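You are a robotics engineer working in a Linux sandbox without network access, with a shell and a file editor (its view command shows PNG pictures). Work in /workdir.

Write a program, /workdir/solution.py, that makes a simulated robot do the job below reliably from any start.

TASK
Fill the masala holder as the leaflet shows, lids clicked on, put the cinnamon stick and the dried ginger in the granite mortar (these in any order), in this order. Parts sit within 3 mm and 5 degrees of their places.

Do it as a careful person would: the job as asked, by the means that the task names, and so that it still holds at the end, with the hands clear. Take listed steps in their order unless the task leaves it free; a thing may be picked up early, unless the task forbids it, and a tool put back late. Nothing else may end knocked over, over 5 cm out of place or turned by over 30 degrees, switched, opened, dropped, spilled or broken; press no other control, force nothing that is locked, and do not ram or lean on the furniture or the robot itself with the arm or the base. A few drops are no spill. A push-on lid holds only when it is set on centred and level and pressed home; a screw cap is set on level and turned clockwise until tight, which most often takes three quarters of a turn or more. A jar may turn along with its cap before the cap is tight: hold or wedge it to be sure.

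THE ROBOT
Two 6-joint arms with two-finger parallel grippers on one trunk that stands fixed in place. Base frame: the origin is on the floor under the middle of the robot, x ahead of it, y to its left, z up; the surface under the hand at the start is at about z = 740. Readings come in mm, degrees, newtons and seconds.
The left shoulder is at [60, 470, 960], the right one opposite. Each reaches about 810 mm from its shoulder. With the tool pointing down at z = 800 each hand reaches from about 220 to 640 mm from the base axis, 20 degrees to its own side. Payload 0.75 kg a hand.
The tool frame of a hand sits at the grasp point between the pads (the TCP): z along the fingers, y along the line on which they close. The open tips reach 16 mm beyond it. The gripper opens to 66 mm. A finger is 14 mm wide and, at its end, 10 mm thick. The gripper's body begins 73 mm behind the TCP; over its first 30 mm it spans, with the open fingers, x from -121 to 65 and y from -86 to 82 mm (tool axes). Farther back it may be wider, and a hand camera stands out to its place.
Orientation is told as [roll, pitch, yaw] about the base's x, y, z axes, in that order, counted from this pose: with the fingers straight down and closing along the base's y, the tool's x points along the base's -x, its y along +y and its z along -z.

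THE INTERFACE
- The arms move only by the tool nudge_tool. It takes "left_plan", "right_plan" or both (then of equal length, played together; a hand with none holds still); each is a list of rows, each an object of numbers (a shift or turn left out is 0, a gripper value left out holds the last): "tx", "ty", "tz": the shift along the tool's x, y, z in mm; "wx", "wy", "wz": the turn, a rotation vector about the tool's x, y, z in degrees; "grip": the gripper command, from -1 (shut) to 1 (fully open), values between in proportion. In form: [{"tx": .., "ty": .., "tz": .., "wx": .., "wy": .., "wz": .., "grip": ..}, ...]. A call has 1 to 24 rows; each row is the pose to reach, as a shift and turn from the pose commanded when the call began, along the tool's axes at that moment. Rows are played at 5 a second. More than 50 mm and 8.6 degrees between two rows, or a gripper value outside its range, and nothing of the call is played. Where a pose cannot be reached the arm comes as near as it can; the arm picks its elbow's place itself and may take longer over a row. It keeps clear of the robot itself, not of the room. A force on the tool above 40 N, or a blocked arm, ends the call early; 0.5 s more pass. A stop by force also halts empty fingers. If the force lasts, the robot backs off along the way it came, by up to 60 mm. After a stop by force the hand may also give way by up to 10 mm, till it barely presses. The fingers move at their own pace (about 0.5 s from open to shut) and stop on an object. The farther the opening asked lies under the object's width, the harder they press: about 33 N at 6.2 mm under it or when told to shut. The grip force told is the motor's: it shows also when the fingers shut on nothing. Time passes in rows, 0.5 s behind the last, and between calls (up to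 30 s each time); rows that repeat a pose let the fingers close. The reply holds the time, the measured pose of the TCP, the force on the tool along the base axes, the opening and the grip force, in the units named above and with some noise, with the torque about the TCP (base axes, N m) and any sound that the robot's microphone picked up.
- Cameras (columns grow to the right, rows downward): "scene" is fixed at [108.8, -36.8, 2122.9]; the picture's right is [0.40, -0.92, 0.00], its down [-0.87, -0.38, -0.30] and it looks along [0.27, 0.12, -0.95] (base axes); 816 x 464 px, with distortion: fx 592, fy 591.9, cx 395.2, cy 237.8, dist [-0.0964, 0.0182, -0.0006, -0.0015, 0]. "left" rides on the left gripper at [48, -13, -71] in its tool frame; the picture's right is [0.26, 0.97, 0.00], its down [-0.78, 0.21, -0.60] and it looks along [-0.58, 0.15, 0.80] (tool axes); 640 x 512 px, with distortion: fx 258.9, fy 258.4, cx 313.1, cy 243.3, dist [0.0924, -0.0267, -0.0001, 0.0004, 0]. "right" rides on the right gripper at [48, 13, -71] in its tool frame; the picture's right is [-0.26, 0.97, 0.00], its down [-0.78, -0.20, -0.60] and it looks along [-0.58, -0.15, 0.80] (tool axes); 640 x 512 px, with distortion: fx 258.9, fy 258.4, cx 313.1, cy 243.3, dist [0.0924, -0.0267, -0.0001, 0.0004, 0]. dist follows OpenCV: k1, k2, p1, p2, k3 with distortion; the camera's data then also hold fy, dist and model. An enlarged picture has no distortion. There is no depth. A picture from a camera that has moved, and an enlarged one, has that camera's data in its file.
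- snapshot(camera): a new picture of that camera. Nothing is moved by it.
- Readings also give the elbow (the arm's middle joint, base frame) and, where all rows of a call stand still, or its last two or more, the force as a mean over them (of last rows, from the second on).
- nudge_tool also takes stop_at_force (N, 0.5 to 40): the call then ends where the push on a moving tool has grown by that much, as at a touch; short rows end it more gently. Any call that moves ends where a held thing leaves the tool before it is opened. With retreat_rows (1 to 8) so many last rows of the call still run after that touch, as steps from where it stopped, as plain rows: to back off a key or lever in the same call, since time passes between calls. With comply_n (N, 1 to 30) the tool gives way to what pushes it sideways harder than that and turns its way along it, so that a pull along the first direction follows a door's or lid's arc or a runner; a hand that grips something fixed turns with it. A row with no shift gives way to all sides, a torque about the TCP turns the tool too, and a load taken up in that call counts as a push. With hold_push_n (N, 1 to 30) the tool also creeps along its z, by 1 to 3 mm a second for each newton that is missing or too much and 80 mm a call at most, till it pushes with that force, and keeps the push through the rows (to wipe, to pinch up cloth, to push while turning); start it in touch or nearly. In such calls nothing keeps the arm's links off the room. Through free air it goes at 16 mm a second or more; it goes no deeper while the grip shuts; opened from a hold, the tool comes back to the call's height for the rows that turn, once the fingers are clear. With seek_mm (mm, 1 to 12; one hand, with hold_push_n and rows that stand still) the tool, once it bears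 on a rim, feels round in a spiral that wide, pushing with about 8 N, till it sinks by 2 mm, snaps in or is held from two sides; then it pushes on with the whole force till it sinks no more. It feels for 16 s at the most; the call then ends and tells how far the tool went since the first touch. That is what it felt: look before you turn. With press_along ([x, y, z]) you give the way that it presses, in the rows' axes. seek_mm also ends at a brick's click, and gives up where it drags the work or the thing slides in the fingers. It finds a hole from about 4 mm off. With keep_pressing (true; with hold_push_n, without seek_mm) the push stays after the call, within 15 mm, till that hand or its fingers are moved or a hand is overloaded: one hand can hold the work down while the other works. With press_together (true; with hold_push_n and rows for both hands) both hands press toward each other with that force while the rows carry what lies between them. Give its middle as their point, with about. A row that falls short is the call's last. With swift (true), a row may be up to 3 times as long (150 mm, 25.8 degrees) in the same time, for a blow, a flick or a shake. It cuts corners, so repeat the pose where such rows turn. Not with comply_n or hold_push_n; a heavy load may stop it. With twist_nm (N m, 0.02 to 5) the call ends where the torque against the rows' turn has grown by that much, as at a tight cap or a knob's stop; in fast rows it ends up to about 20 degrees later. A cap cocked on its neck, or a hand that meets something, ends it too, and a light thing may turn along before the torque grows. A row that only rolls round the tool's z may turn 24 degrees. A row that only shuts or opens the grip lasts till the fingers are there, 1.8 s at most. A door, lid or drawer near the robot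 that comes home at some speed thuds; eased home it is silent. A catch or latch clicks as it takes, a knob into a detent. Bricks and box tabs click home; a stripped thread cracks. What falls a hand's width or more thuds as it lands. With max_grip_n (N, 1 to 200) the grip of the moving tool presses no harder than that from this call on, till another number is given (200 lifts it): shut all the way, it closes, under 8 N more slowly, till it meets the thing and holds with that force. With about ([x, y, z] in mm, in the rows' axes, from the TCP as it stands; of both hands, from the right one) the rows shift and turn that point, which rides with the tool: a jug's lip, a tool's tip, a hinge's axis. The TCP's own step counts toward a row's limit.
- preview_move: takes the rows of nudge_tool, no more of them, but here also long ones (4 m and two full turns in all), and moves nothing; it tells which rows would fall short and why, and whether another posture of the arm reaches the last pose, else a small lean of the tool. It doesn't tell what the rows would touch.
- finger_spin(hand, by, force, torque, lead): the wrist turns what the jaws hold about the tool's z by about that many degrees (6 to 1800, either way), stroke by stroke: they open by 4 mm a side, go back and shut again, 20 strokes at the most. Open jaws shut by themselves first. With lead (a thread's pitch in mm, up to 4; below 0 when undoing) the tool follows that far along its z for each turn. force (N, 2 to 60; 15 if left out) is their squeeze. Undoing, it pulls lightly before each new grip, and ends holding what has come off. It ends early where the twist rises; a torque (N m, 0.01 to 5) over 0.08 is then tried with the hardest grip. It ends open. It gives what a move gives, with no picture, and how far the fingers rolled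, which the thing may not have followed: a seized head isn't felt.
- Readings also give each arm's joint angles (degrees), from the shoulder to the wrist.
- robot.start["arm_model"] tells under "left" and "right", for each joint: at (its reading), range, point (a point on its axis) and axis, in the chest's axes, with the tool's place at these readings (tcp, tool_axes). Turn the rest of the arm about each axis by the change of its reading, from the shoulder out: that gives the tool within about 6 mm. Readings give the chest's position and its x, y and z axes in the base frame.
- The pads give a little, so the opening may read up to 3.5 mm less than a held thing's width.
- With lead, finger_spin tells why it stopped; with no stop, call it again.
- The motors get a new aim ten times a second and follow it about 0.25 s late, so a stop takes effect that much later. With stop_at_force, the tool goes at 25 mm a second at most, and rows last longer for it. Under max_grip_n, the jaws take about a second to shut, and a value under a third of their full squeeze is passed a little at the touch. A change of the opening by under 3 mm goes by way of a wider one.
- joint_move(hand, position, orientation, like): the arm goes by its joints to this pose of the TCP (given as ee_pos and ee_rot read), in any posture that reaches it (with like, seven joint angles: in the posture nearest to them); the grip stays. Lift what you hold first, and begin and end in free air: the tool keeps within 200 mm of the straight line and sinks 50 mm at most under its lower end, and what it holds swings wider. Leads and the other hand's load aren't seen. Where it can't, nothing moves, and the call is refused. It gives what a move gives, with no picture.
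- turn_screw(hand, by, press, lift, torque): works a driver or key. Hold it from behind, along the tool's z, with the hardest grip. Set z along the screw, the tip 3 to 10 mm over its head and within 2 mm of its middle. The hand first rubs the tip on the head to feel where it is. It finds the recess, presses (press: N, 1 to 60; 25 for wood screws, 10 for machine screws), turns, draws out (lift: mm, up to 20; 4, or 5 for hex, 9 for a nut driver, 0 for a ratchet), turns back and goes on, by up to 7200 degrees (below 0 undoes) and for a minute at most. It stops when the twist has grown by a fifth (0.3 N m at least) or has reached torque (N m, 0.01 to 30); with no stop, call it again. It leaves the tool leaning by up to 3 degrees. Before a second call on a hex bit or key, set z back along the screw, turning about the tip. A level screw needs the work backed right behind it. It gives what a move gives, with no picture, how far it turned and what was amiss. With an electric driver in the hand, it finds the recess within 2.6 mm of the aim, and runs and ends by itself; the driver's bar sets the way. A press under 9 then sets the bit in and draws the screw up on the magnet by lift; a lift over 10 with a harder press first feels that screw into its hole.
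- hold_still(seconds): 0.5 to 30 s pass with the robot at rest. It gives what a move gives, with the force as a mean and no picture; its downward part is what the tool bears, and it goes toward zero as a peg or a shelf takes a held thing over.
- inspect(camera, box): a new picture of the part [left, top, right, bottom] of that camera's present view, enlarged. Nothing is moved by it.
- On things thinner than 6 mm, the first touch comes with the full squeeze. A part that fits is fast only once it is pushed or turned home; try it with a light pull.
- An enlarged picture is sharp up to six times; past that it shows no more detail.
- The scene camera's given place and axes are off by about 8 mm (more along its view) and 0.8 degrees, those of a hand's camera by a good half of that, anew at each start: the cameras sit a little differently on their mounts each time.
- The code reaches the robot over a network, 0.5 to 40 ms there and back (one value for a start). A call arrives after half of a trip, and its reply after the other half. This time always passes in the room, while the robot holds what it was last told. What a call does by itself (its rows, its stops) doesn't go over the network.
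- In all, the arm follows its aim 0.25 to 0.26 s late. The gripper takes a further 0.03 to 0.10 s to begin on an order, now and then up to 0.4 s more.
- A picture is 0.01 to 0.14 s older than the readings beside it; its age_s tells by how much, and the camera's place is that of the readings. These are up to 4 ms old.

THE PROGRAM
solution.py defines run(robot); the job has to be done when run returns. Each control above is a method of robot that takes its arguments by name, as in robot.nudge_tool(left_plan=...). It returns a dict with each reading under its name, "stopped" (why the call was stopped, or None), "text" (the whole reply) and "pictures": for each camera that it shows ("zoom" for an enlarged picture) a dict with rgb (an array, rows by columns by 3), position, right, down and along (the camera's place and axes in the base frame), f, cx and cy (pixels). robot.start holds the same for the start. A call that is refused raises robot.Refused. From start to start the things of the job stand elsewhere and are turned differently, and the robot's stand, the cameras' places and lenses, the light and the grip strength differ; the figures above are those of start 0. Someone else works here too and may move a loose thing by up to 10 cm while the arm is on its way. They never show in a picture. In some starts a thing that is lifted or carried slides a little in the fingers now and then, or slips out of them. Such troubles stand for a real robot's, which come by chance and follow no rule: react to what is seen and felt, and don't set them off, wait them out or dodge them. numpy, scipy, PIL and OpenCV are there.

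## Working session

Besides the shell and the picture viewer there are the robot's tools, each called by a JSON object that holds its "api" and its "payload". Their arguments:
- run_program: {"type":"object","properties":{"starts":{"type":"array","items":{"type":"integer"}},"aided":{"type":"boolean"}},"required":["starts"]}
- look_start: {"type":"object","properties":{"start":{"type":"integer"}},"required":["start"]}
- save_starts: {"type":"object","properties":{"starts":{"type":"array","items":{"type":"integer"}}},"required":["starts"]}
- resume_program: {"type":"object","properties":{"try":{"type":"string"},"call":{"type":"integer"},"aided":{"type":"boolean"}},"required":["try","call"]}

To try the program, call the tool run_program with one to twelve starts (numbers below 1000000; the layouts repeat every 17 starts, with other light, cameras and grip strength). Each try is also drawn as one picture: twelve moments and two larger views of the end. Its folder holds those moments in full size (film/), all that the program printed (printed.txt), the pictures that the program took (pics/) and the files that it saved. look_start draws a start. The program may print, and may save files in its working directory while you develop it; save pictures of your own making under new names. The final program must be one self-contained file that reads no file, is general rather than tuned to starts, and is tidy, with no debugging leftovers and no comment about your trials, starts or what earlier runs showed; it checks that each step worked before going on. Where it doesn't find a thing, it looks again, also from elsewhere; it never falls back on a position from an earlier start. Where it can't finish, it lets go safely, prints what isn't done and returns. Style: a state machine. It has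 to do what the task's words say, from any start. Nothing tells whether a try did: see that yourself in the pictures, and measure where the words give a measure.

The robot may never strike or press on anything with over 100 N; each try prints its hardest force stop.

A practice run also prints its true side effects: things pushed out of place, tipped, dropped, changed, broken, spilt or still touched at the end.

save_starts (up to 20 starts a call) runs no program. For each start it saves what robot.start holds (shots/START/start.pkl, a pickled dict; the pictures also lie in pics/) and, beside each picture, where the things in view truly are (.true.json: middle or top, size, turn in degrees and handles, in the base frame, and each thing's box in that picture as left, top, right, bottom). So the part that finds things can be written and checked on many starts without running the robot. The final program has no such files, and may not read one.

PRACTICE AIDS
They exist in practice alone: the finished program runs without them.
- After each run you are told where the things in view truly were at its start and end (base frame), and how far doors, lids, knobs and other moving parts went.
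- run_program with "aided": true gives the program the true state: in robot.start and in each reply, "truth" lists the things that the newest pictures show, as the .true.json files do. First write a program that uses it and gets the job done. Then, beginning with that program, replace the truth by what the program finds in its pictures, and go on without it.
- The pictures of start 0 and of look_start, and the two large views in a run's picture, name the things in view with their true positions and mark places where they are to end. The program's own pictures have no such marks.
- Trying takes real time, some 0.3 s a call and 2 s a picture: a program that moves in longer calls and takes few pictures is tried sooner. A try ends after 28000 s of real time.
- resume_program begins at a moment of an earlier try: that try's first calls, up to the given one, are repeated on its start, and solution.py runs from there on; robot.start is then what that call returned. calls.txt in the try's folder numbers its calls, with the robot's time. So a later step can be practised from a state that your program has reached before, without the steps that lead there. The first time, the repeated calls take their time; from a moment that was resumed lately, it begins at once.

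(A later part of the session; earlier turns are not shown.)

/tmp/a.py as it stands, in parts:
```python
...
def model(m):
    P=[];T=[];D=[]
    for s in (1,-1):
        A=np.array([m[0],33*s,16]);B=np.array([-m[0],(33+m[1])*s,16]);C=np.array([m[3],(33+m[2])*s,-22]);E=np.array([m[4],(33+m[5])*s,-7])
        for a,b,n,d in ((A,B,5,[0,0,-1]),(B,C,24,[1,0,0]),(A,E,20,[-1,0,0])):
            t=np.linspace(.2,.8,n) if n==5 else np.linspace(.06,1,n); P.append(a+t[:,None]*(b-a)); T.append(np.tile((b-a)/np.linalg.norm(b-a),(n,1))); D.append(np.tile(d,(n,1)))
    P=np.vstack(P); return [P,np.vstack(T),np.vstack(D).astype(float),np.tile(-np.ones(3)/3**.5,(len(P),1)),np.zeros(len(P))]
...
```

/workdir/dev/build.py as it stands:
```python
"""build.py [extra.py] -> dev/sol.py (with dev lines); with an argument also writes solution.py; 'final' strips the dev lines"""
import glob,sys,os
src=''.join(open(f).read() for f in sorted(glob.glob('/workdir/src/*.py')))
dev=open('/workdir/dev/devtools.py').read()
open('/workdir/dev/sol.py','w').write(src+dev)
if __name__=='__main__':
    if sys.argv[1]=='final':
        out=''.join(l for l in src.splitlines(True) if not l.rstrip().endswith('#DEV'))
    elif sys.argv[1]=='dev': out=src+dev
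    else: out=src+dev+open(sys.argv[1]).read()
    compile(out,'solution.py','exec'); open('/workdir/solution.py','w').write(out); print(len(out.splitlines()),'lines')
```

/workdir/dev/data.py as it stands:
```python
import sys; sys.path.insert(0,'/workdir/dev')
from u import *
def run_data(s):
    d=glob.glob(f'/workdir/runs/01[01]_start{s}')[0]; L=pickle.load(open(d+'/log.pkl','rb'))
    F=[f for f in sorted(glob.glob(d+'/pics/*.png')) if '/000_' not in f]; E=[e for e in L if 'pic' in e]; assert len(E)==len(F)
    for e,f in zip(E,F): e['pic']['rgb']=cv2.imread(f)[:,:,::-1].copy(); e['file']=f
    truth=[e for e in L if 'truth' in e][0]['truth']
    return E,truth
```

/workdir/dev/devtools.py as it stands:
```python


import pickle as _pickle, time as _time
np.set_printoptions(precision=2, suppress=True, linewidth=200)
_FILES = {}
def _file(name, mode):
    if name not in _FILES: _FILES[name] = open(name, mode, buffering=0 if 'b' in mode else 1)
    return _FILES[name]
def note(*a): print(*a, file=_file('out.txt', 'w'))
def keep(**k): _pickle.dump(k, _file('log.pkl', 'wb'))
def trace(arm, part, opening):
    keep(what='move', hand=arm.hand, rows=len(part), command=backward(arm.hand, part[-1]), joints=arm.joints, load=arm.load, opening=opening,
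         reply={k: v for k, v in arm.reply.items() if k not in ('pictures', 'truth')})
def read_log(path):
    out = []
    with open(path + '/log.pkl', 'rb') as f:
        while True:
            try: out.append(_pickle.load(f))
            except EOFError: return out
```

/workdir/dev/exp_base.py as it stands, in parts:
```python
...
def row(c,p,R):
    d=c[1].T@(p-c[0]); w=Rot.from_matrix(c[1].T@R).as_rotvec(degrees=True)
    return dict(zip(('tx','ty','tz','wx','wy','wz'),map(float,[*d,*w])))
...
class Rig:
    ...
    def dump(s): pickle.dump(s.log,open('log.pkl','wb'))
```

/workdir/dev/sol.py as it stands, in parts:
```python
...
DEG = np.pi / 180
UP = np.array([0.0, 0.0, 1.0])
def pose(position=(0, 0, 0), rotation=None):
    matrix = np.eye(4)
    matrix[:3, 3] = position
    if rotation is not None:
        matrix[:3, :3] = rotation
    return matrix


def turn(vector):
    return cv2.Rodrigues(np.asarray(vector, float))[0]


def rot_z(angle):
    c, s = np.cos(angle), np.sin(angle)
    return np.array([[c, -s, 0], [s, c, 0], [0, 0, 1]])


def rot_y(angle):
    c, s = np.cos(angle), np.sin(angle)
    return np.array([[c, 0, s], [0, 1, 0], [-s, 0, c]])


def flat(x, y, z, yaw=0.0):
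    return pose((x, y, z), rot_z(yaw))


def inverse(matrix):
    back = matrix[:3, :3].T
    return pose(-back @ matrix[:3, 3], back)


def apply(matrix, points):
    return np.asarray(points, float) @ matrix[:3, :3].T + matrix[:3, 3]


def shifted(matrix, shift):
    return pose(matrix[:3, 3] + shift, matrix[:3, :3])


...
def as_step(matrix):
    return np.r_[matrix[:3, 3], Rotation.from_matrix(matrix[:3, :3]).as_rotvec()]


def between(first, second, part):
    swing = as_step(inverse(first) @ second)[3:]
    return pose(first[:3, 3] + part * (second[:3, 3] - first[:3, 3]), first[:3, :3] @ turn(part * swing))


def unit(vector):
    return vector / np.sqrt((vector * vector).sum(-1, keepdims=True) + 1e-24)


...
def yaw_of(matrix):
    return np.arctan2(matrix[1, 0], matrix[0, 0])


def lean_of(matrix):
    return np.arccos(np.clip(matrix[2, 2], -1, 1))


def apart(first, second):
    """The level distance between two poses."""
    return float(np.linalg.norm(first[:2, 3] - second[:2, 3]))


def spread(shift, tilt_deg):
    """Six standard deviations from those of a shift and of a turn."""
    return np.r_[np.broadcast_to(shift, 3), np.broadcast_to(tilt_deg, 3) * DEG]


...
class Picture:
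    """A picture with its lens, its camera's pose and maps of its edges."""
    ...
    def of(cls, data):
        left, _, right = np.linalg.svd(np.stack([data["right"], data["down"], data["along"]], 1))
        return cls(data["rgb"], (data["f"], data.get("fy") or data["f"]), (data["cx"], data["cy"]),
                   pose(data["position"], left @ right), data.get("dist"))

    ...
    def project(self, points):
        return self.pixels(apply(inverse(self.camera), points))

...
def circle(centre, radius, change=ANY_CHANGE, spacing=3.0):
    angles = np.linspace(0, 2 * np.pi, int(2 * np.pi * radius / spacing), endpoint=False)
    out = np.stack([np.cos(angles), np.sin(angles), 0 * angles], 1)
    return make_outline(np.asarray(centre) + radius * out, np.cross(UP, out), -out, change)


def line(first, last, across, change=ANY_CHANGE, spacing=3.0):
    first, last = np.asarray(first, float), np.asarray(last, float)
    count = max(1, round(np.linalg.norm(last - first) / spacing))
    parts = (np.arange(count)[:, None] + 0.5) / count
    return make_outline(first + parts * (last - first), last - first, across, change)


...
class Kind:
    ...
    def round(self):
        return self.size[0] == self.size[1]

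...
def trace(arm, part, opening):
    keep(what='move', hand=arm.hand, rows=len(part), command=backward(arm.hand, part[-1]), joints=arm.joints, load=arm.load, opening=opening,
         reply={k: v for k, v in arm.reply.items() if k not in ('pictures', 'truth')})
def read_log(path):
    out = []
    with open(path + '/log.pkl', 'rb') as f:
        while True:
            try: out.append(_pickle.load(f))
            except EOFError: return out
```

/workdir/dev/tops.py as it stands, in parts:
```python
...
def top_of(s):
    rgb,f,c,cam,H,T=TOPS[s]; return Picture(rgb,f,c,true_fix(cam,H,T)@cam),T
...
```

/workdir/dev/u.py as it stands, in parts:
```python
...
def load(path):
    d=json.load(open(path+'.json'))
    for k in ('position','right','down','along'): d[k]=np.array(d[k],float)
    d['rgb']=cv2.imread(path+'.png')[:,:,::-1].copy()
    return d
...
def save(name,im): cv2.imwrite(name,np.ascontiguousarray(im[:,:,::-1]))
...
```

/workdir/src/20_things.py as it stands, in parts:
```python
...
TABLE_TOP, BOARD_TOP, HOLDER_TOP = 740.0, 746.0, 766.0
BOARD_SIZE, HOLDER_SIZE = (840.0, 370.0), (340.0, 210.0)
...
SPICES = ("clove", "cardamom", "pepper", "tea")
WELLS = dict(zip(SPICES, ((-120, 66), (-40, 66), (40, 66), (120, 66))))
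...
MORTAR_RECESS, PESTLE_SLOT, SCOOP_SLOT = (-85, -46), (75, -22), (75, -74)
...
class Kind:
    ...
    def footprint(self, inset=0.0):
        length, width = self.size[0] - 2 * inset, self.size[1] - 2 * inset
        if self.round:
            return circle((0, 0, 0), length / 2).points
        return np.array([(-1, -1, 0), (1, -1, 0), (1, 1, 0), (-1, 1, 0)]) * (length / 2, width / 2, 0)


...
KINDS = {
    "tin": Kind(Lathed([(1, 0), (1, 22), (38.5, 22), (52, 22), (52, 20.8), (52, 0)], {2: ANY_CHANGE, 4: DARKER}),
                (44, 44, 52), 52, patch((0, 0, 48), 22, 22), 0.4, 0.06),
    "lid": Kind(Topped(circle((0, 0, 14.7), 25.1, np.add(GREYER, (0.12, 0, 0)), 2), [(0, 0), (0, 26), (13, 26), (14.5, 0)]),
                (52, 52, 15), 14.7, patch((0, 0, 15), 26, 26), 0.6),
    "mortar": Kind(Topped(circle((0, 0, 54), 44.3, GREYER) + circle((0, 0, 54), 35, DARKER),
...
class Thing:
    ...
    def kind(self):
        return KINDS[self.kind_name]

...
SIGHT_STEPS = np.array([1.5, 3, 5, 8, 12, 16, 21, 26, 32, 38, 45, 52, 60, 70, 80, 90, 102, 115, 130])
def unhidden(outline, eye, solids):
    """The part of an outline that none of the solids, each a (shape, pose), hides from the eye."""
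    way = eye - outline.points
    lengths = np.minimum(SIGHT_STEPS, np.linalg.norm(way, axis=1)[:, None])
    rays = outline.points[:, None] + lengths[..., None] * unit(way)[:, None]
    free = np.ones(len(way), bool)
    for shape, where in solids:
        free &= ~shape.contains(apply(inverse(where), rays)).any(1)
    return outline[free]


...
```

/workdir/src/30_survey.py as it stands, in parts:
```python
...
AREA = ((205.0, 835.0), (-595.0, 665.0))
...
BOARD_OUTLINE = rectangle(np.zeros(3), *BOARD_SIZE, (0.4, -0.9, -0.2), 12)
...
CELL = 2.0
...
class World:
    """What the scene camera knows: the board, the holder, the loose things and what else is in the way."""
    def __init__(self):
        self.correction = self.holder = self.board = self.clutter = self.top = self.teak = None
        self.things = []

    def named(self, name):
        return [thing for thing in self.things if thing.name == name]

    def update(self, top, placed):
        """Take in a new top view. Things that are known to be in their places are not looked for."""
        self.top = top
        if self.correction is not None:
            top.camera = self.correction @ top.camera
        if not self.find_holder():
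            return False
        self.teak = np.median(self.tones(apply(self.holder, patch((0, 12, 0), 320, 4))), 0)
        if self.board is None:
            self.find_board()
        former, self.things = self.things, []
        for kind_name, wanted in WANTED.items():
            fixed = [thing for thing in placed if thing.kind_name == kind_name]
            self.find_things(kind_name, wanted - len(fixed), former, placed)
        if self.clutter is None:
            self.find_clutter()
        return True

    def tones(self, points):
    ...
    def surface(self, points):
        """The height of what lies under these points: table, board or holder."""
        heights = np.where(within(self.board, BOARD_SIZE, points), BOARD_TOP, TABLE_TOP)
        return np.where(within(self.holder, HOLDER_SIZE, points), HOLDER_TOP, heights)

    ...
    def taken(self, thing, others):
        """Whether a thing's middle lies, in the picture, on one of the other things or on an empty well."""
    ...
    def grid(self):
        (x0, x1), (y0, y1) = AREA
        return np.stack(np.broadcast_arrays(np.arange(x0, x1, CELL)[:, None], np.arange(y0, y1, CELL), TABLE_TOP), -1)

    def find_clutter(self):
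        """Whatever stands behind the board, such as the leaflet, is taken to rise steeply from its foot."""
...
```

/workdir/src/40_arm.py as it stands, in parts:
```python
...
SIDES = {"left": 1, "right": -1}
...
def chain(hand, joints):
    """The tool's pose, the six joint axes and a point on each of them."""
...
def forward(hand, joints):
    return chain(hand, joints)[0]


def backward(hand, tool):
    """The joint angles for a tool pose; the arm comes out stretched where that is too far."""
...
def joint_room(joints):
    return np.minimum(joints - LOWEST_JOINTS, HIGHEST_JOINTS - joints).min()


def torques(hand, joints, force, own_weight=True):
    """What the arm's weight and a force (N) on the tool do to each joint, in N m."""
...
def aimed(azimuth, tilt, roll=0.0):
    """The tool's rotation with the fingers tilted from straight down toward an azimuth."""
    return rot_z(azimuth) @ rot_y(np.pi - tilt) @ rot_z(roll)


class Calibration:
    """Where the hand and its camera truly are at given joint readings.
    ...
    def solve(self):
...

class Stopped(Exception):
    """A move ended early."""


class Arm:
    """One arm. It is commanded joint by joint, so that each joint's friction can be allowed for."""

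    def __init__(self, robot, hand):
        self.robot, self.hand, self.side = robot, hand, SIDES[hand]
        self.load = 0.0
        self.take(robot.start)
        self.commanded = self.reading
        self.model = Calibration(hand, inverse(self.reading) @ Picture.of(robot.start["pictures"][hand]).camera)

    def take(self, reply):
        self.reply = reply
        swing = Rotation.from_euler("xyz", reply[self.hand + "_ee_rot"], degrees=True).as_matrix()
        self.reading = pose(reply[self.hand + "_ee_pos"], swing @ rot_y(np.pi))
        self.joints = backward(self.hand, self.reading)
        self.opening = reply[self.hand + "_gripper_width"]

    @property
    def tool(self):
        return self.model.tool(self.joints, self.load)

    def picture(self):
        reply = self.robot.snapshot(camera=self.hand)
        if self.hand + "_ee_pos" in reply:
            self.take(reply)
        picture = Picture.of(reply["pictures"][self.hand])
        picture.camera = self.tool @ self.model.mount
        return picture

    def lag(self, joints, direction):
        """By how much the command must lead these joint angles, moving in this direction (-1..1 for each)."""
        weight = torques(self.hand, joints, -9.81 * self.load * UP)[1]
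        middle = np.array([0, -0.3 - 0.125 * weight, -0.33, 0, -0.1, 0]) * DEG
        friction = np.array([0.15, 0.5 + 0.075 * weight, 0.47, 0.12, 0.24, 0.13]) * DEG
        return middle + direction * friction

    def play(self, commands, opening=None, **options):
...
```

```bash
cd /workdir && cat > /tmp/k4.py <<'EOF'
import build
from sol import *
for s in (2,):
    L=read_log(f'runs/012_start{s}'); L=[e for e in L if e['hand']=='right'][2:]
    for i in range(1,40):
        T=L[11*i:11*i+11]; p=L[11*i-1]
        print(i,'dq',((T[0]['joints']-p['joints'])/DEG)[[0,1,2,4]].round(1),'lag',((T[0]['command']-T[0]['joints'])/DEG)[[0,1,2,4]],T[0]['rows'],'| dq',((T[1]['joints']-T[0]['joints'])/DEG)[[0,1,2,4]].round(1),'lag',((T[1]['command']-T[1]['joints'])/DEG)[[0,1,2,4]],'then',((T[2]['joints']-T[1]['joints'])/DEG)[[0,1,2,4]].round(1))
    print(T[0]['reply']['text'])
EOF
./py /tmp/k4.py
```

```text
1 dq [  1.6  -0.7 -13.9  14. ] lag [ 0.36 -2.58 -1.18  0.19] 5 | dq [ -0.6  -3.1  15.4 -11.7] lag [-0.07 -0.7   0.29 -0.63] then [ 0.   0.  -0.3  0.2]
2 dq [ 0.4 -9.1  4.4  4.7] lag [ 0.25 -2.6  -0.03 -0.1 ] 4 | dq [-1.2  9.4 -1.2 -7.9] lag [ 0.08 -0.35 -0.33 -0.34] then [ 0. -0.  0. -0.]
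3 dq [ -3.1   1.4 -21.9  19.4] lag [-0.23 -1.12  0.55 -0.84] 7 | dq [  3.2  -0.4  17.7 -17.7] lag [ 0.01 -0.3  -0.32  0.05] then [ 0.   0.   0.1 -0.1]
4 dq [ -3.2  -1.  -16.4  16.5] lag [-0.02 -2.49 -1.43  0.14] 6 | dq [  3.2  -0.8  17.6 -16.6] lag [ 0.12 -0.25 -0.48 -0.1 ] then [ 0.   0.  -0.2  0.1]
5 dq [ -2.1  -4.6 -10.6  14.2] lag [-0.27 -2.92 -0.45 -0.32] 5 | dq [  0.5   6.9   4.1 -10.7] lag [ 0.02 -0.29 -0.52 -0.15] then [ 0.  -0.   0.3 -0.1]
6 dq [-1.6 -4.4 -5.4  9.7] lag [ 0.01 -3.73  0.62 -0.71] 4 | dq [ 0.9 -1.5 10.2 -8.6] lag [-0.08 -0.5   0.12 -0.44] then [ 0.   0.1 -0.1  0.2]
7 dq [ 4.6 -5.5 -6.6 11. ] lag [ 0.28 -3.   -0.67  0.13] 5 | dq [ -2.3   4.9   7.7 -12.3] lag [-0.23 -0.73  0.6  -0.7 ] then [-0.  -0.1  0.3 -0.2]
8 dq [-4.3 -3.  -4.7  6.9] lag [-0.27 -2.96 -0.71 -0.02] 4 | dq [ 2.   5.2  0.1 -4.8] lag [-0.   -0.39 -0.12 -0.63] then [ 0.   0.1  0.3 -0.2]
9 dq [  2.1   6.8 -29.6  22.7] lag [ 0.24  0.11 -2.13  0.59] 9 | dq [ -0.3  -7.1  27.3 -19.9] lag [-0.18 -0.8  -0.06 -0.39] then [-0.   0.   0.   0.1]
10 dq [-1.8 -5.8 -6.4 11.6] lag [-0.28 -2.82 -0.62 -0.36] 5 | dq [ -0.8   2.5   9.1 -11.5] lag [-0.13 -0.19 -0.43 -0.12] then [-0.  -0.1 -0.  -0. ]
11 dq [ 3.6 -8.6  7.1  1.8] lag [ 0.09 -2.62 -0.61  0.67] 4 | dq [-1.3  8.1 -4.2 -3.7] lag [-0.19 -0.12 -0.81  0.29] then [-0.   0.1  0.1  0. ]
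12 dq [ 2.8 -4.5 -8.5 13.3] lag [ 0.12 -2.62 -1.61  0.66] 5 | dq [ -2.5   7.3   3.2 -10.3] lag [-0.22 -0.28 -0.44 -0.02] then [-0.  -0.   0.7 -0.3]
13 dq [-3.9 -9.   4.6  4.1] lag [-0.27 -3.04 -0.05  0.3 ] 4 | dq [ 1.3  5.9 -1.7 -4.2] lag [ 0.1  -0.19 -0.54 -0.01] then [ 0.   0.  -0.1  0.1]
14 dq [  7.6  -2.8 -16.2  18.3] lag [ 0.03 -2.97 -0.87  0.15] 6 | dq [ -4.1   1.5  14.1 -15.3] lag [-0.25 -0.65  0.13 -0.54] then [ 0.   0.   0.3 -0.2]
15 dq [ -3.6  -1.6 -11.   12. ] lag [-0.27 -2.82 -0.94  0.13] 5 | dq [  2.8  -1.   14.8 -13.6] lag [ 0.09 -0.35 -0.34 -0.15] then [-0.   0.1  0.1 -0.2]
16 dq [ -3.1  -2.3 -16.   17.9] lag [-0.49 -2.67 -1.45  0.34] 6 | dq [  1.1   2.1  13.8 -15.9] lag [-0.08 -0.3  -0.56  0.12] then [-0.   0.   0.  -0.1]
17 dq [ -1.8  -1.3 -14.9  15.1] lag [-0.4  -2.3  -1.74  0.63] 6 | dq [  3.4   2.1   9.8 -11.5] lag [-0.17 -0.01 -1.14  0.4 ] then [ 0.   0.   0.2 -0.1]
18 dq [ 0.9 -1.7 -9.7 10.6] lag [-0.07 -2.67 -1.04  0.25] 5 | dq [ -1.9   0.7  15.8 -16.1] lag [-0.26 -0.18 -0.43 -0.23] then [ 0.  -0.   0.1 -0.1]
19 dq [ -1.1   7.2 -25.2  17.8] lag [-0.28 -0.67 -0.63 -0.02] 8 | dq [  1.3  -3.4  15.1 -11.6] lag [-0.04 -0.47 -0.23 -0.26] then [-0.   0.1  0.1  0.1]
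20 dq [  2.8 -15.7   4.5  40.6] lag [ 0.04 -2.84 -0.47  0.43] 11 | dq [ -1.9  -0.1  13.5 -13.7] lag [-0.25 -0.31 -0.2  -0.07] then [-0.   0.1  0.2 -0.1]
21 dq [ 0.6 -5.7 -6.6 11.2] lag [ 0.12 -2.54 -0.78  0.4 ] 5 | dq [  0.3   5.6   8.3 -13.3] lag [-0.13 -0.34  0.04 -0.28] then [-0.  -0.   0.  -0.1]
22 dq [ -1.6   3.1 -11.2   7.1] lag [-0.53  0.12 -1.89  1.01] 5 | dq [ 1.7 -3.8 12.6 -8.4] lag [-0.22 -0.38  0.03 -0.34] then [ 0.  -0.1  0.1 -0.2]
23 dq [  2.9  -2.8 -15.4  17.7] lag [ 0.1  -2.97 -0.52  0.01] 6 | dq [ -2.1   6.    6.5 -12.7] lag [-0.3  -0.36 -0.35  0.2 ] then [ 0.1  0.   0.  -0. ]
24 dq [ -0.4  15.9 -46.6  30.3] lag [-0.23  0.27 -2.88  1.  ] 12 | dq [ -0.4 -13.5  42.1 -27.1] lag [-0.38 -2.52 -0.03 -0.06] then [ 0.   0.1  0.2 -0.1]
25 dq [ -2.  -18.4  10.9   5.9] lag [-0.46 -2.16 -0.67  0.35] 6 | dq [ 0.7 10.6 -2.3 -8.4] lag [-0.2  -0.01 -0.8   0.32] then [ 0.  0.  0. -0.]
26 dq [  2.2   0.6 -15.5  15. ] lag [-0.1  -0.62 -0.83  0.48] 6 | dq [ -1.8  -0.2  13.7 -13.1] lag [-0.24 -0.24 -0.47 -0.08] then [ 0.  -0.   0.4 -0.3]
27 dq [ -0.8   6.3 -17.3  10.7] lag [-0.47 -0.3  -1.04  0.35] 6 | dq [  1.2  -3.8  14.5 -10.6] lag [-0.35 -0.6   0.15 -0.16] then [ 0.3 -0.   0.2 -0.2]
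28 dq [  0.3   4.7 -18.4  12.2] lag [-0.33 -0.79 -0.46  0.34] 6 | dq [ -1.2  -6.8  19.8 -12.2] lag [-0.3  -0.81  0.13 -0.52] then [ 0.  -0.  -0.   0.1]
29 dq [ -0.9 -12.9   2.1   9.8] lag [-0.46 -2.59 -0.09  0.26] 5 | dq [-0.2 10.8 -1.7 -9.1] lag [-0.25 -0.54 -0.   -0.06] then [ 0.1  0.1 -0.1  0.1]
30 dq [-0.2 -6.4 -0.3  4.8] lag [-0.52 -2.52 -1.19  0.74] 4 | dq [ 1.2  9.6 -5.4 -3.8] lag [-0.18 -0.22 -0.5   0.2 ] then [ 0.   0.   0.5 -0.3]
31 dq [ -1.2 -12.1  12.8  -0.5] lag [-0.2  -2.65 -0.09 -0.12] 5 | dq [  0.2   9.9 -11.1   1.2] lag [ 0.02  0.13 -1.15  0.6 ] then [-0.   0.   0.6 -0.5]
32 dq [ -2.7 -10.2   1.7   8.9] lag [-0.45 -2.85 -0.22  0.07] 5 | dq [ 3.   2.   7.1 -9.3] lag [ 0.1  -0.7   0.51 -0.68] then [-0.  -0.   0.1 -0.1]
33 dq [  2.4  10.7 -37.4  24.8] lag [ 0.03 -0.32 -1.23  0.36] 10 | dq [ -2.2  -4.7  25.4 -19.8] lag [-0.24 -1.34 -0.53  0.26] then [-0.  -0.   0.1 -0.1]
34 dq [  1.3   1.7 -22.8  19.4] lag [-0.16 -0.47 -0.75  0.03] 7 | dq [  0.   -5.4  26.5 -20.7] lag [-0.3  -0.67 -0.32 -0.11] then [ 0.  -0.  -0.2  0.4]
35 dq [ 1.2 -7.2 -0.9  6.8] lag [-0.03 -2.91 -0.88  0.53] 4 | dq [ -2.6   2.4   8.6 -10.7] lag [-0.24 -0.27 -0.36 -0.05] then [-0.   0.   0.2 -0.1]
36 dq [  3.4   2.8 -21.1  17.7] lag [ 0.1   0.01 -1.56  0.69] 7 | dq [ -3.7   2.9  11.5 -14.4] lag [-0.37 -0.01 -0.88  0.48] then [ 0.3  0.   0.2 -0.2]
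37 dq [  0.5   2.3 -20.9  18. ] lag [ 0.19  0.05 -1.79  0.85] 7 | dq [  0.1  -2.4  20.4 -17.3] lag [-0.05 -0.72 -0.37 -0.02] then [ 0.  -0.   0.3 -0.4]
38 dq [ -2.4   0.4 -18.8  17.9] lag [-0.3   0.07 -1.76  0.61] 6 | dq [  2.1  -2.8  22.3 -19.5] lag [-0.02 -0.32 -0.18 -0.1 ] then [ 0.  -0.  -0.1 -0. ]
39 dq [ 2.8 -9.6  0.6  8. ] lag [-0.16 -2.91  0.1   0.21] 4 | dq [-1.7  7.2  1.7 -8.7] lag [-0.38 -0.33 -0.49 -0.08] then [ 0.  -0.1  0.1 -0. ]
time_s: 728.8
left_ee_pos: [59.5, 148.9, 1099.8]
left_ee_rot: [-0.2, -6.4, -90.1]
left_wrist_force: [-0.7, 0.1, 0.2]
left_moment: [0.0, 0.0, 0.0]
left_gripper_width: 65.8
left_finger_force: 0.0
left_joint angles: [89.9, -11.1, 0.0, 94.9, 0.2, 89.9, -0.2]
left_elbow: [58.5, 468.5, 1264.3]
right_ee_pos: [410.2, -87.2, 965.3]
right_ee_rot: [-0.3, -4.8, 45.0]
right_wrist_force: [4.2, 2.9, -0.2]
right_moment: [0.13, -0.05, -0.01]
right_gripper_width: 66.1
right_finger_force: 0.1
right_joint angles: [47.8, 30.4, 0.0, 64.2, -0.5, 80.6, 2.8]
right_elbow: [199.7, -318.4, 1190.8]
right joints allow a turn about the tool's z of: [170.0, -170.0]
chest position: [0.0, -0.2, 959.9]
chest axes: [[1.0, 0.0, 0.0], [0.0, 1.0, 0.0], [0.0, 0.0, 1.0]]
```

```bash
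cd /workdir
python - <<'EOF'
p='/workdir/src/40_arm.py'; s=open(p).read()
i=s.index('class Stopped')
s=s[:i]+'''class Stopped(Exception):
    """A move ended early."""


def eased(count):
    """Fractions of a way that starts and ends gently."""
    even = np.arange(1, count + 1) / count
    return 0.3 * even + 0.7 * even ** 2 * (3 - 2 * even)


class Arm:
    """One arm. It is commanded joint by joint, so that each joint's friction can be allowed for."""

    def __init__(self, robot, hand):
        self.robot, self.hand, self.side = robot, hand, SIDES[hand]
        self.load, self.sounds = 0.0, []
        self.learned = np.zeros((2, 6))
        self.take(robot.start)
        self.commanded = self.reading
        self.model = Calibration(hand, inverse(self.reading) @ Picture.of(robot.start["pictures"][hand]).camera)

    def take(self, reply):
        self.reply = reply
        swing = Rotation.from_euler("xyz", reply[self.hand + "_ee_rot"], degrees=True).as_matrix()
        self.reading = pose(reply[self.hand + "_ee_pos"], swing @ rot_y(np.pi))
        self.joints = backward(self.hand, self.reading)
        self.opening = reply[self.hand + "_gripper_width"]

    @property
    def tool(self):
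        return self.model.tool(self.joints, self.load)

    @property
    def command(self):
        return backward(self.hand, self.commanded)

    def picture(self):
        picture = Picture.of(self.robot.snapshot(camera=self.hand)["pictures"][self.hand])
        self.reading = picture.camera @ inverse(self.model.given_mount)
        self.joints = backward(self.hand, self.reading)
        picture.camera = self.tool @ self.model.mount
        return picture

    def lag(self, joints, direction):
        """By how much the command must lead these joint angles, moving in this direction (-1..1 for each)."""
        weight = torques(self.hand, joints, -9.81 * self.load * UP)[1]
        rising = np.array([0.15, 0.1 - 0.05 * weight, -0.2, 0.1, 0, 0.1]) * DEG + self.learned[1]
        falling = np.array([-0.15, -0.9 - 0.2 * weight, -0.8, -0.1, -0.15, -0.1]) * DEG + self.learned[0]
        return falling + (rising - falling) * (direction + 1) / 2

    def play(self, commands, opening=None, **options):
        """Play joint commands, one a row."""
        poses, last = [], self.commanded
        for joints in commands:
            goal = forward(self.hand, joints)
            gap = as_step(inverse(last) @ goal)
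            count = int(max(np.linalg.norm(gap[:3]) / 49, np.linalg.norm(gap[3:]) / (8.4 * DEG))) + 1
            poses += [between(last, goal, (index + 1) / count) for index in range(count)]
            last = goal
        for first in range(0, len(poses), 24):
            part = poses[first:first + 24]
            steps = [as_step(inverse(self.commanded) @ goal) / spread(1, 1) for goal in part]
            rows = [dict(zip(("tx", "ty", "tz", "wx", "wy", "wz"), map(float, six))) for six in steps]
            if opening is not None:
                rows[0]["grip"] = float(np.clip(opening / 33 - 1, -1, 1))
            self.take(self.robot.nudge_tool(**{self.hand + "_plan": rows}, **options))
            self.commanded = part[-1]
            trace(self, part, opening)  #DEV
            if self.reply["stopped"]:
                if "now the measured one" in self.reply["text"]:
                    self.commanded = self.reading
                raise Stopped(self.reply["stopped"])

    def follow(self, path, free=True, **options):
        """Run through these joint angles, leading each joint by its lag. A move through free air teaches the lag."""
        commands, last, direction = [], self.joints, np.zeros(6)
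        for joints in path:
            moving = np.abs(joints - last) > 0.08 * DEG
            if direction[1] < 0 and moving[1] and joints[1] > last[1]:
                commands += commands[-1:]
            direction = np.where(moving, np.sign(joints - last), direction)
            commands.append(joints + self.lag(joints, direction))
            last = np.where(moving, joints, last)
        self.play(commands, **options)
        if free:
            miss = np.clip(path[-1] - self.joints, -0.5 * DEG, 0.5 * DEG) * [0.3, 0.3, 0.15, 0, 0, 0]
            self.learned += miss * [direction < 0, direction > 0]

    def paced(self, poses, speed):
        """Joint angles, one set a row, for a gentle run through these tool poses at about speed (mm a row)."""
        joints = np.array([self.model.joints(where, self.load) for where in poses])
        joints[:, 2] = np.maximum(joints[:, 2], 17 * DEG)
        shifts = np.linalg.norm(np.diff([where[:3, 3] for where in poses], axis=0), axis=1)
        swings = np.abs(np.diff(joints, axis=0)).max(1) / (0.18 * DEG)
        rows = np.r_[0, np.cumsum(np.maximum(shifts, swings) / speed + 1e-6)]
        times = rows[-1] * eased(int(rows[-1] * 1.3) + 2)
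        return list(np.array([np.interp(times, rows, angles) for angles in joints.T]).T)

    def run_along(self, legs, speed, **options):
        self.follow([joints for poses in legs for joints in self.paced(poses, speed)], **options)

    def glide(self, goal, speed=14, **options):
        """Move the tool along a straight line."""
        self.run_along([[between(self.tool, goal, part) for part in np.linspace(0, 1, 8)]], speed, **options)

    def trim(self, point, target, tolerance=0.5, tries=5):
        """Bring a point of the tool over a target with the wrist alone, the other joints being too coarse for that."""
        for index in range(tries + 1):
            miss = (target - apply(self.tool, point))[:2]
            if np.linalg.norm(miss) < tolerance or index == tries:
                return np.linalg.norm(miss)
            tool, axes, points = chain(self.hand, self.joints)
            slopes = np.cross(axes, apply(tool, point) - points)[3:5, :2].T
            change = np.linalg.solve(slopes.T @ slopes + 30 ** 2 * np.eye(2), slopes.T @ miss)
            self.play([self.command + np.r_[0, 0, 0, np.clip(change, -1.5 * DEG, 1.5 * DEG), 0]])

    def grip(self, opening, **options):
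        self.play([self.command] * 2, opening, **options)

    def sweep(self, goal, **options):
        """Go straight to these joint angles."""
        count = int(np.abs(goal - self.joints).max() / (5 * DEG)) + 3
        self.follow([self.joints + part * (goal - self.joints) for part in eased(count)], **options)

    def wake(self):
        """Make the commanded pose a known one."""
        position = [330.0, 380.0 * self.side, 1030.0]
        self.take(self.robot.joint_move(hand=self.hand, position=position, orientation=[0.0, 0.0, 0.0]))
        self.commanded = pose(position, rot_y(np.pi))

    def resting(self, heading):
        """Joint angles with the hand high and near the shoulder, turned inward by a heading."""
        return np.array([-heading * self.side, -10 * DEG, 95 * DEG, 0, 90 * DEG, 0])
'''
open(p,'w').write(s)

p='/workdir/src/20_things.py'; s=open(p).read()
s=s.replace('''    lengths = np.minimum(SIGHT_STEPS, np.linalg.norm(way, axis=1)[:, None])
''','''    distance = np.linalg.norm(way, axis=1)[:, None]
    lengths = np.hstack([np.minimum(SIGHT_STEPS, distance), np.maximum(distance - np.arange(30, 110, 7), 1.5)])
''')
open(p,'w').write(s)
EOF
cat > src/50_plan.py <<'EOF'


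# ---------------------------------------------------------------- planning grasps and ways

WIDE_OPEN = 66.0


def box_points(low, high, spacing=18):
    axes = [np.linspace(a, b, int(np.ceil((b - a) / spacing)) + 1) for a, b in zip(low, high)]
    points = np.array(list(itertools.product(*axes)))
    return points[((points == low) | (points == high)).any(1)]


HAND_BODY = np.vstack([box_points((-32, -86, -110), (36, 82, -66), 23), box_points((30, -26, -92), (65, 26, -62)),
                       box_points((-121, -30, -140), (-40, 30, -82), 30), box_points((-45, -45, -230), (45, 45, -110), 45)])


def finger_points(opening):
    return np.array([(x * (6.5 + 0.3 * back), side * (opening / 2 + y * max(9, 4 + 0.45 * back)), 16 - back)
                     for back in (0, 8, 16, 24, 34, 44, 56, 70) for x in (-1, 0, 1) for y in (0, 1) for side in (-1, 1)])


class Terrain:
    """What is in the hand's way, as upright columns: each has a place, half sizes, a ring, a radius and a top."""

    def __init__(self, world, things):
        self.world = world
        columns = [(world.holder, (170, 105), 0, 0, HOLDER_TOP - 7), (flat(0, 0, 0), (172, 700), 0, 0, 850)]
        columns += [(post, (0, 0), 0, 5, BOARD_TOP + 12) for post in world.posts]
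        for thing in things:
            length, width, height = thing.kind.size
            ring = 40 if thing.name == "mortar" else 0
            top = apply(thing.pose, thing.kind.footprint() + UP * height)[:, 2].max()
            columns.append((thing.pose @ pose(UP * height / 2), ((length - width) / 2, 0), ring,
                            width / 2 - ring + height / 2 * np.sin(lean_of(thing.pose)) * thing.kind.round, top))
        places, *rest = zip(*columns)
        self.centres = np.array([where[:2, 3] for where in places])
        self.cos, self.sin = np.array([rot_z(yaw_of(where))[:2, 0] for where in places]).T
        self.halves, self.rings, self.radii, self.tops = map(np.array, rest)

    def clearance(self, points):
        """How far the nearest of these points is from the nearest obstacle, beside it or above it."""
        cells = np.round((points[:, :2] - np.array(AREA)[:, 0]) / CELL).astype(int)
        cells = np.clip(cells, 0, np.array(self.world.clutter.shape) - 1)
        least = min((points[:, 2] - self.world.clutter[cells[:, 0], cells[:, 1]]).min(),
                    self.world.board[1, 3] + 710 - points[:, 1].max(), 60)
        low = points[points[:, 2] < self.tops.max() + least]
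        if len(low):
            x, y = (low[:, None, :2] - self.centres).transpose(2, 0, 1)
            along = np.maximum(np.abs(x * self.cos + y * self.sin) - self.halves[:, 0], 0)
            across = np.maximum(np.abs(y * self.cos - x * self.sin) - self.halves[:, 1], 0)
            beside = np.abs(np.hypot(along, across) - self.rings) - self.radii
            least = min(least, np.maximum(beside, low[:, 2:] - self.tops).min())
        return least

    def hand_clearance(self, tool, fingers):
        body = apply(tool, HAND_BODY)
        body[:, 2] -= 5
        return min(self.clearance(np.vstack([body, apply(tool, fingers)])), body[:, 2].min() - BOARD_TOP)


@dataclass
class Grip:
    """How a kind is held: the point between the pads, the height of the fingertips and the width there."""
    point: tuple
    tips: float
    width: float
    opening: float

    def poses(self, is_round):
        """The tool's poses in the thing's frame, with their tilts."""
        tilts = np.arange(0 if is_round else -30, 56, 7.5) * DEG
        points = {tuple(self.point), (self.point[0], -self.point[1], self.point[2])}
        for tilt, point, azimuth in itertools.product(tilts, sorted(points), [0] if is_round else [0, np.pi]):
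            rotation = aimed(azimuth, tilt)
            depth = 16 - (point[2] - self.tips - 6 * abs(np.sin(tilt))) / np.cos(tilt)
            yield pose(point - depth * rotation[:, 2], rotation), tilt


GRIPS = {
    "tin": Grip((0, 0, 35), 18, 44, 64),
    "lid": Grip((0, 0, 8), 0.5, 52, 66),
    "mortar": Grip((0, 39.7, 45), 35, 10, 26),
    "pestle": Grip((-3, 0, 14.5), 8.5, 28, 42),
    "scoop": Grip((-22, 0, 14), 8.5, 26, 42),
    "cinnamon": Grip((0, 0, 7.5), 1, 14.5, 32),
    "ginger": Grip((0, 0, 8), 1, 17, 34),
}
SPINS = np.arange(0, 360, 10) * DEG
HOVER = 70.0


def effort(arm, tool, terrain, fingers):
    """How awkward a tool pose is; infinite where it can't be taken."""
    joints = arm.model.joints(tool) if joint_room(backward(arm.hand, tool)) > -5 * DEG else None
    if joints is None:
        return np.inf
    room = min(joint_room(joints), joint_room(arm.model.joints(shifted(tool, HOVER * UP)))) / DEG
    clearance = terrain.hand_clearance(tool, fingers) if room > 0 else 0
    if clearance < 2:
        return np.inf
    return (9 / (room + 4)) ** 2 + (8 / (clearance + 1)) ** 2 + (joints[3] / 1.2) ** 2 + (joints[5] / 2) ** 2


def easiest(arm, kind_name, where, spins, terrain, opening):
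    """For each way to hold a thing at this pose: the least effort, and the thing's pose turned to suit it."""
    fingers, results = finger_points(opening), []
    for grasp, _ in GRIPS[kind_name].poses(KINDS[kind_name].round):
        turned = [where @ pose(rotation=rot_z(spin)) for spin in spins]
        results.append(min(((effort(arm, each @ grasp, terrain, fingers), each) for each in turned), key=lambda each: each[0]))
    return results


@dataclass
class Seat:
    """Where a thing is to end, in the holder's frame, and how far below the rim that lies."""
    title: str
    name: str
    pose: np.ndarray
    depth: float

    @property
    def kind_name(self):
        return "tin" if self.name in SPICES else self.name


STAGES = [
    [Seat(f"{spice} tin", spice, flat(*WELLS[spice], -12), 12) for spice in SPICES],
    [Seat(f"lid on the {spice} tin", "lid", flat(*WELLS[spice], 28), 12) for spice in SPICES],
    [Seat("mortar", "mortar", flat(*MORTAR_RECESS, -12), 12)],
    [Seat("pestle", "pestle", flat(*PESTLE_SLOT, -10), 10)],
    [Seat("scoop", "scoop", flat(*SCOOP_SLOT, -10), 10)],
    [Seat(f"{name} in the mortar", name, flat(*MORTAR_RECESS, 24), 0) for name in ("cinnamon", "ginger")],
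]


@dataclass
class Move:
    """One pick and one setting down; with no seat, the thing is only set down nearer to its seat."""
    effort: float
    arm: Arm
    thing: Thing
    grasp: np.ndarray
    start: np.ndarray
    end: np.ndarray
    seat: Seat


class Planner:
    def __init__(self, arms, world, placed):
        self.arms, self.world, self.placed = arms, world, placed

    def terrain(self, without=None):
        return Terrain(self.world, [thing for thing in self.world.things + self.placed if thing is not without])

    def ways(self, kind_name, where, spin_freely, terrain, opening):
        return [(arm, *way) for arm in self.arms
                for way in easiest(arm, kind_name, where, SPINS if spin_freely else [0], terrain, opening)]

    def picks(self, thing, where=None):
        return self.ways(thing.kind_name, thing.pose if where is None else where, thing.kind.round, self.terrain(thing),
                         GRIPS[thing.kind_name].opening)

    def settings(self, seat):
        spin_freely = KINDS[seat.kind_name].round or seat.depth == 0
        return self.ways(seat.kind_name, self.world.holder @ seat.pose, spin_freely, self.terrain(),
                         GRIPS[seat.kind_name].width + 6)

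    def best(self, thing, picks, settings, seat):
        grasps = itertools.cycle(GRIPS[thing.kind_name].poses(thing.kind.round))
        moves = [Move(first + second + (tilt / (25 * DEG)) ** 2, arm, thing, grasp, start, end, seat)
                 for (arm, first, start), (_, second, end), (grasp, tilt) in zip(picks, settings, grasps)]
        return min(moves, key=lambda move: move.effort)

    def free_spots(self, thing):
        """Poses on the board, between the two arms, at which the thing would stand well clear of all else."""
        terrain, spots = self.terrain(thing), []
        half_length, half_width = np.array(BOARD_SIZE) / 2 - thing.kind.size[0] / 2 - 8
        for x, y in itertools.product(np.linspace(-half_length, half_length, 38), np.linspace(-half_width, half_width, 15)):
            where = self.world.board @ flat(x, y, 0)
            gap = terrain.clearance(where[None, :3, 3]) - thing.kind.size[0] / 2
            spots += [(abs(where[1, 3]) / 20 + where[0, 3] / 20 - min(gap, 25), where)] * bool(gap > 10)
        chosen = []
        for _, where in sorted(spots, key=lambda each: each[0]):
            if len(chosen) < 14 and all(apart(where, other) > 45 for other in chosen):
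                chosen.append(where)
        yaws = [0] if thing.kind.round else np.arange(0, 360, 30) * DEG
        return [where @ flat(0, 0, 0, yaw) for where in chosen for yaw in yaws]

    def next_move(self, seats):
        """The easiest move toward one of these seats, or None."""
        things = [thing for thing in self.world.things if thing.name in [seat.name for seat in seats]]
        picks, settings = [self.picks(thing) for thing in things], [self.settings(seat) for seat in seats]
        pairs = [(thing, pick, setting, seat) for thing, pick in zip(things, picks)
                 for seat, setting in zip(seats, settings) if thing.name == seat.name]
        direct = min((self.best(*pair) for pair in pairs), key=lambda move: move.effort, default=None)
        if direct is None or direct.effort < 7:
            return direct
        choices = [(direct.effort, direct)]
        for thing, pick, setting, seat in pairs:
            if min(way[1] for way in pick) + min(way[1] for way in setting) < np.inf:
                for spot in self.free_spots(thing):
                    there = self.picks(thing, spot)
                    first = self.best(thing, pick, there, None)
                    choices.append((first.effort + self.best(thing, there, setting, seat).effort + 3, first))
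                break
        total, move = min(choices, key=lambda each: each[0])
        return move if total < np.inf else None


def route(arm, goal, terrain, held=None, margin=14):
    """Legs of tool poses that lead up, across and down to a goal, no higher than need be.

    held is the thing in the hand, with its pose in the tool's frame; it is kept as level as it is at both ends.
    """
    start = arm.tool
    first, last = arm.model.joints(start), arm.model.joints(goal)
    parts = np.linspace(0, 1, 3 + int(np.abs(last - first)[:3].max() / (1.5 * DEG) + np.abs(last - first).max() / (8 * DEG)))
    across = [arm.model.tool(first + part * (last - first)) for part in parts]
    points = finger_points(WIDE_OPEN if held is None else arm.opening)
    for part, where in zip(parts, across):
        where[2, 3] = start[2, 3] + part * (goal[2, 3] - start[2, 3])
        if held is not None:
            upward = unit(start[2, :3] + part * (goal[2, :3] - start[2, :3]))
            where[:3, :3] = turn(np.cross(where[:3, :3] @ upward, UP)) @ where[:3, :3]
    if held is not None:
        points = np.vstack([points, apply(held.pose, np.vstack([held.kind.footprint() * part for part in (0, 0.5, 1)]))])

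    def clear(where):
        low = apply(where, points)
        return min(terrain.hand_clearance(where, points), (low[:, 2] - terrain.world.surface(low)).min()) > margin

    height = 0.0
    for where in across:
        while not clear(shifted(where, UP * max(height - where[2, 3], 0))) and height < 1100:
            height = max(height, where[2, 3]) + 4
    across = [shifted(where, UP * max(height - where[2, 3], 0)) for where in across]
    legs = [[between(start, across[0], part) for part in np.linspace(0, 1, 6)], across,
            [between(across[-1], goal, part) for part in np.linspace(0, 1, 6)]]
    return [leg for leg in legs if np.abs(as_step(inverse(leg[0]) @ leg[-1]) / spread(1, 0.5)).max() > 1]
EOF
python - <<'EOF'
p='/workdir/src/30_survey.py'; s=open(p).read()
s=s.replace("        self.things = []\n\n    def named","        self.things, self.posts = [], []\n\n    def named")
s=s.replace('''        if self.clutter is None:
            self.find_clutter()
''','''        if self.clutter is None:
            self.find_clutter()
            self.posts = [pestle.pose @ flat(x, y, 0) for pestle in self.named("pestle") for x in (-25, 25) for y in (-19, 19)]
''')
open(p,'w').write(s)
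EOF
cat > dev/t_plan.py <<'EOF'
from tops import *
import time,sys,os,copy
class FakeArm:
    def __init__(s,h): s.hand=h; s.model=Calibration(h,np.eye(4)); s.side=SIDES[h]
if os.path.exists('/tmp/worlds.pkl'): W=pickle.load(open('/tmp/worlds.pkl','rb'))
else:
    W={}
    for s in range(17):
        top,T=top_of(s); w=World(); w.update(top,[]); w.top=None; W[s]=w
    pickle.dump(W,open('/tmp/worlds.pkl','wb'))
    ims=[]
    for s in range(17):
        top,T=top_of(s); w=W[s]; im=top.rgb.copy()
        for u in top.project(apply(w.board,BOARD_OUTLINE.points)): cv2.circle(im,tuple(u.astype(int)),5,(255,0,0),-1)
        g=w.grid()[::4,::4]; 
        for u in top.project(g[w.clutter[::4,::4]>0]): cv2.circle(im,tuple(u.astype(int)),3,(0,0,255),-1)
        ims.append(cv2.resize(im,None,fx=.22,fy=.22,interpolation=cv2.INTER_AREA))
    save('/tmp/m.png',grid(ims,4))
arms=[FakeArm(h) for h in SIDES]
for s in map(int,sys.argv[1:]):
    w=copy.deepcopy(W[s]); placed=[]; out=[]; t0=time.time()
    for stage in STAGES:
        seats=list(stage)
        for _ in range(12):
            if not seats: break
            m=Planner(arms,w,placed).next_move(seats)
            if m is None: out.append('NONE:'+','.join(x.title for x in seats)); break
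            tilt=np.arcsin(-m.grasp[2,0])/DEG
            out.append('%s%s %s%.0f/%.1f'%('' if m.seat else '>',m.thing.name[:3],m.arm.hand[0].upper(),tilt,m.effort))
            m.thing.pose=m.end
            if m.seat:
                seats=[x for x in seats if x is not m.seat]; w.things.remove(m.thing)
                if m.seat.depth: placed.append(m.thing)
    print(s,'%.0fs'%(time.time()-t0),' | '.join(out),flush=True)
EOF
./py dev/t_plan.py 0 1 2
```

```text
0 24s clo L0/1.1 | tea R23/2.1 | car L15/2.6 | pep L30/4.7 | lid L7/1.4 | lid L15/2.0 | lid L23/4.3 | NONE:lid on the tea tin | mor R45/7.7 | pes R15/4.7 | sco R7/3.1 | gin L0/1.3 | cin L0/2.1
1 41s clo L15/2.0 | car L30/6.1 | >tea L7/0.8 | tea R7/1.1 | >pep L0/0.3 | pep R23/2.0 | lid L15/2.2 | lid L30/4.7 | >lid L30/4.7 | lid R7/1.7 | NONE:lid on the pepper tin | mor R15/2.0 | pes R0/3.3 | sco R0/2.7 | cin L0/1.9 | >gin R0/0.7 | gin L0/1.9
2 29s clo L0/0.7 | car L0/1.4 | pep L15/2.6 | tea L30/6.8 | lid L0/1.2 | lid L7/1.8 | lid L23/2.5 | lid L30/5.5 | mor R38/5.1 | pes R7/3.4 | sco R-7/3.6 | cin L-15/7.9 | >gin R0/1.3 | gin L0/1.5
```

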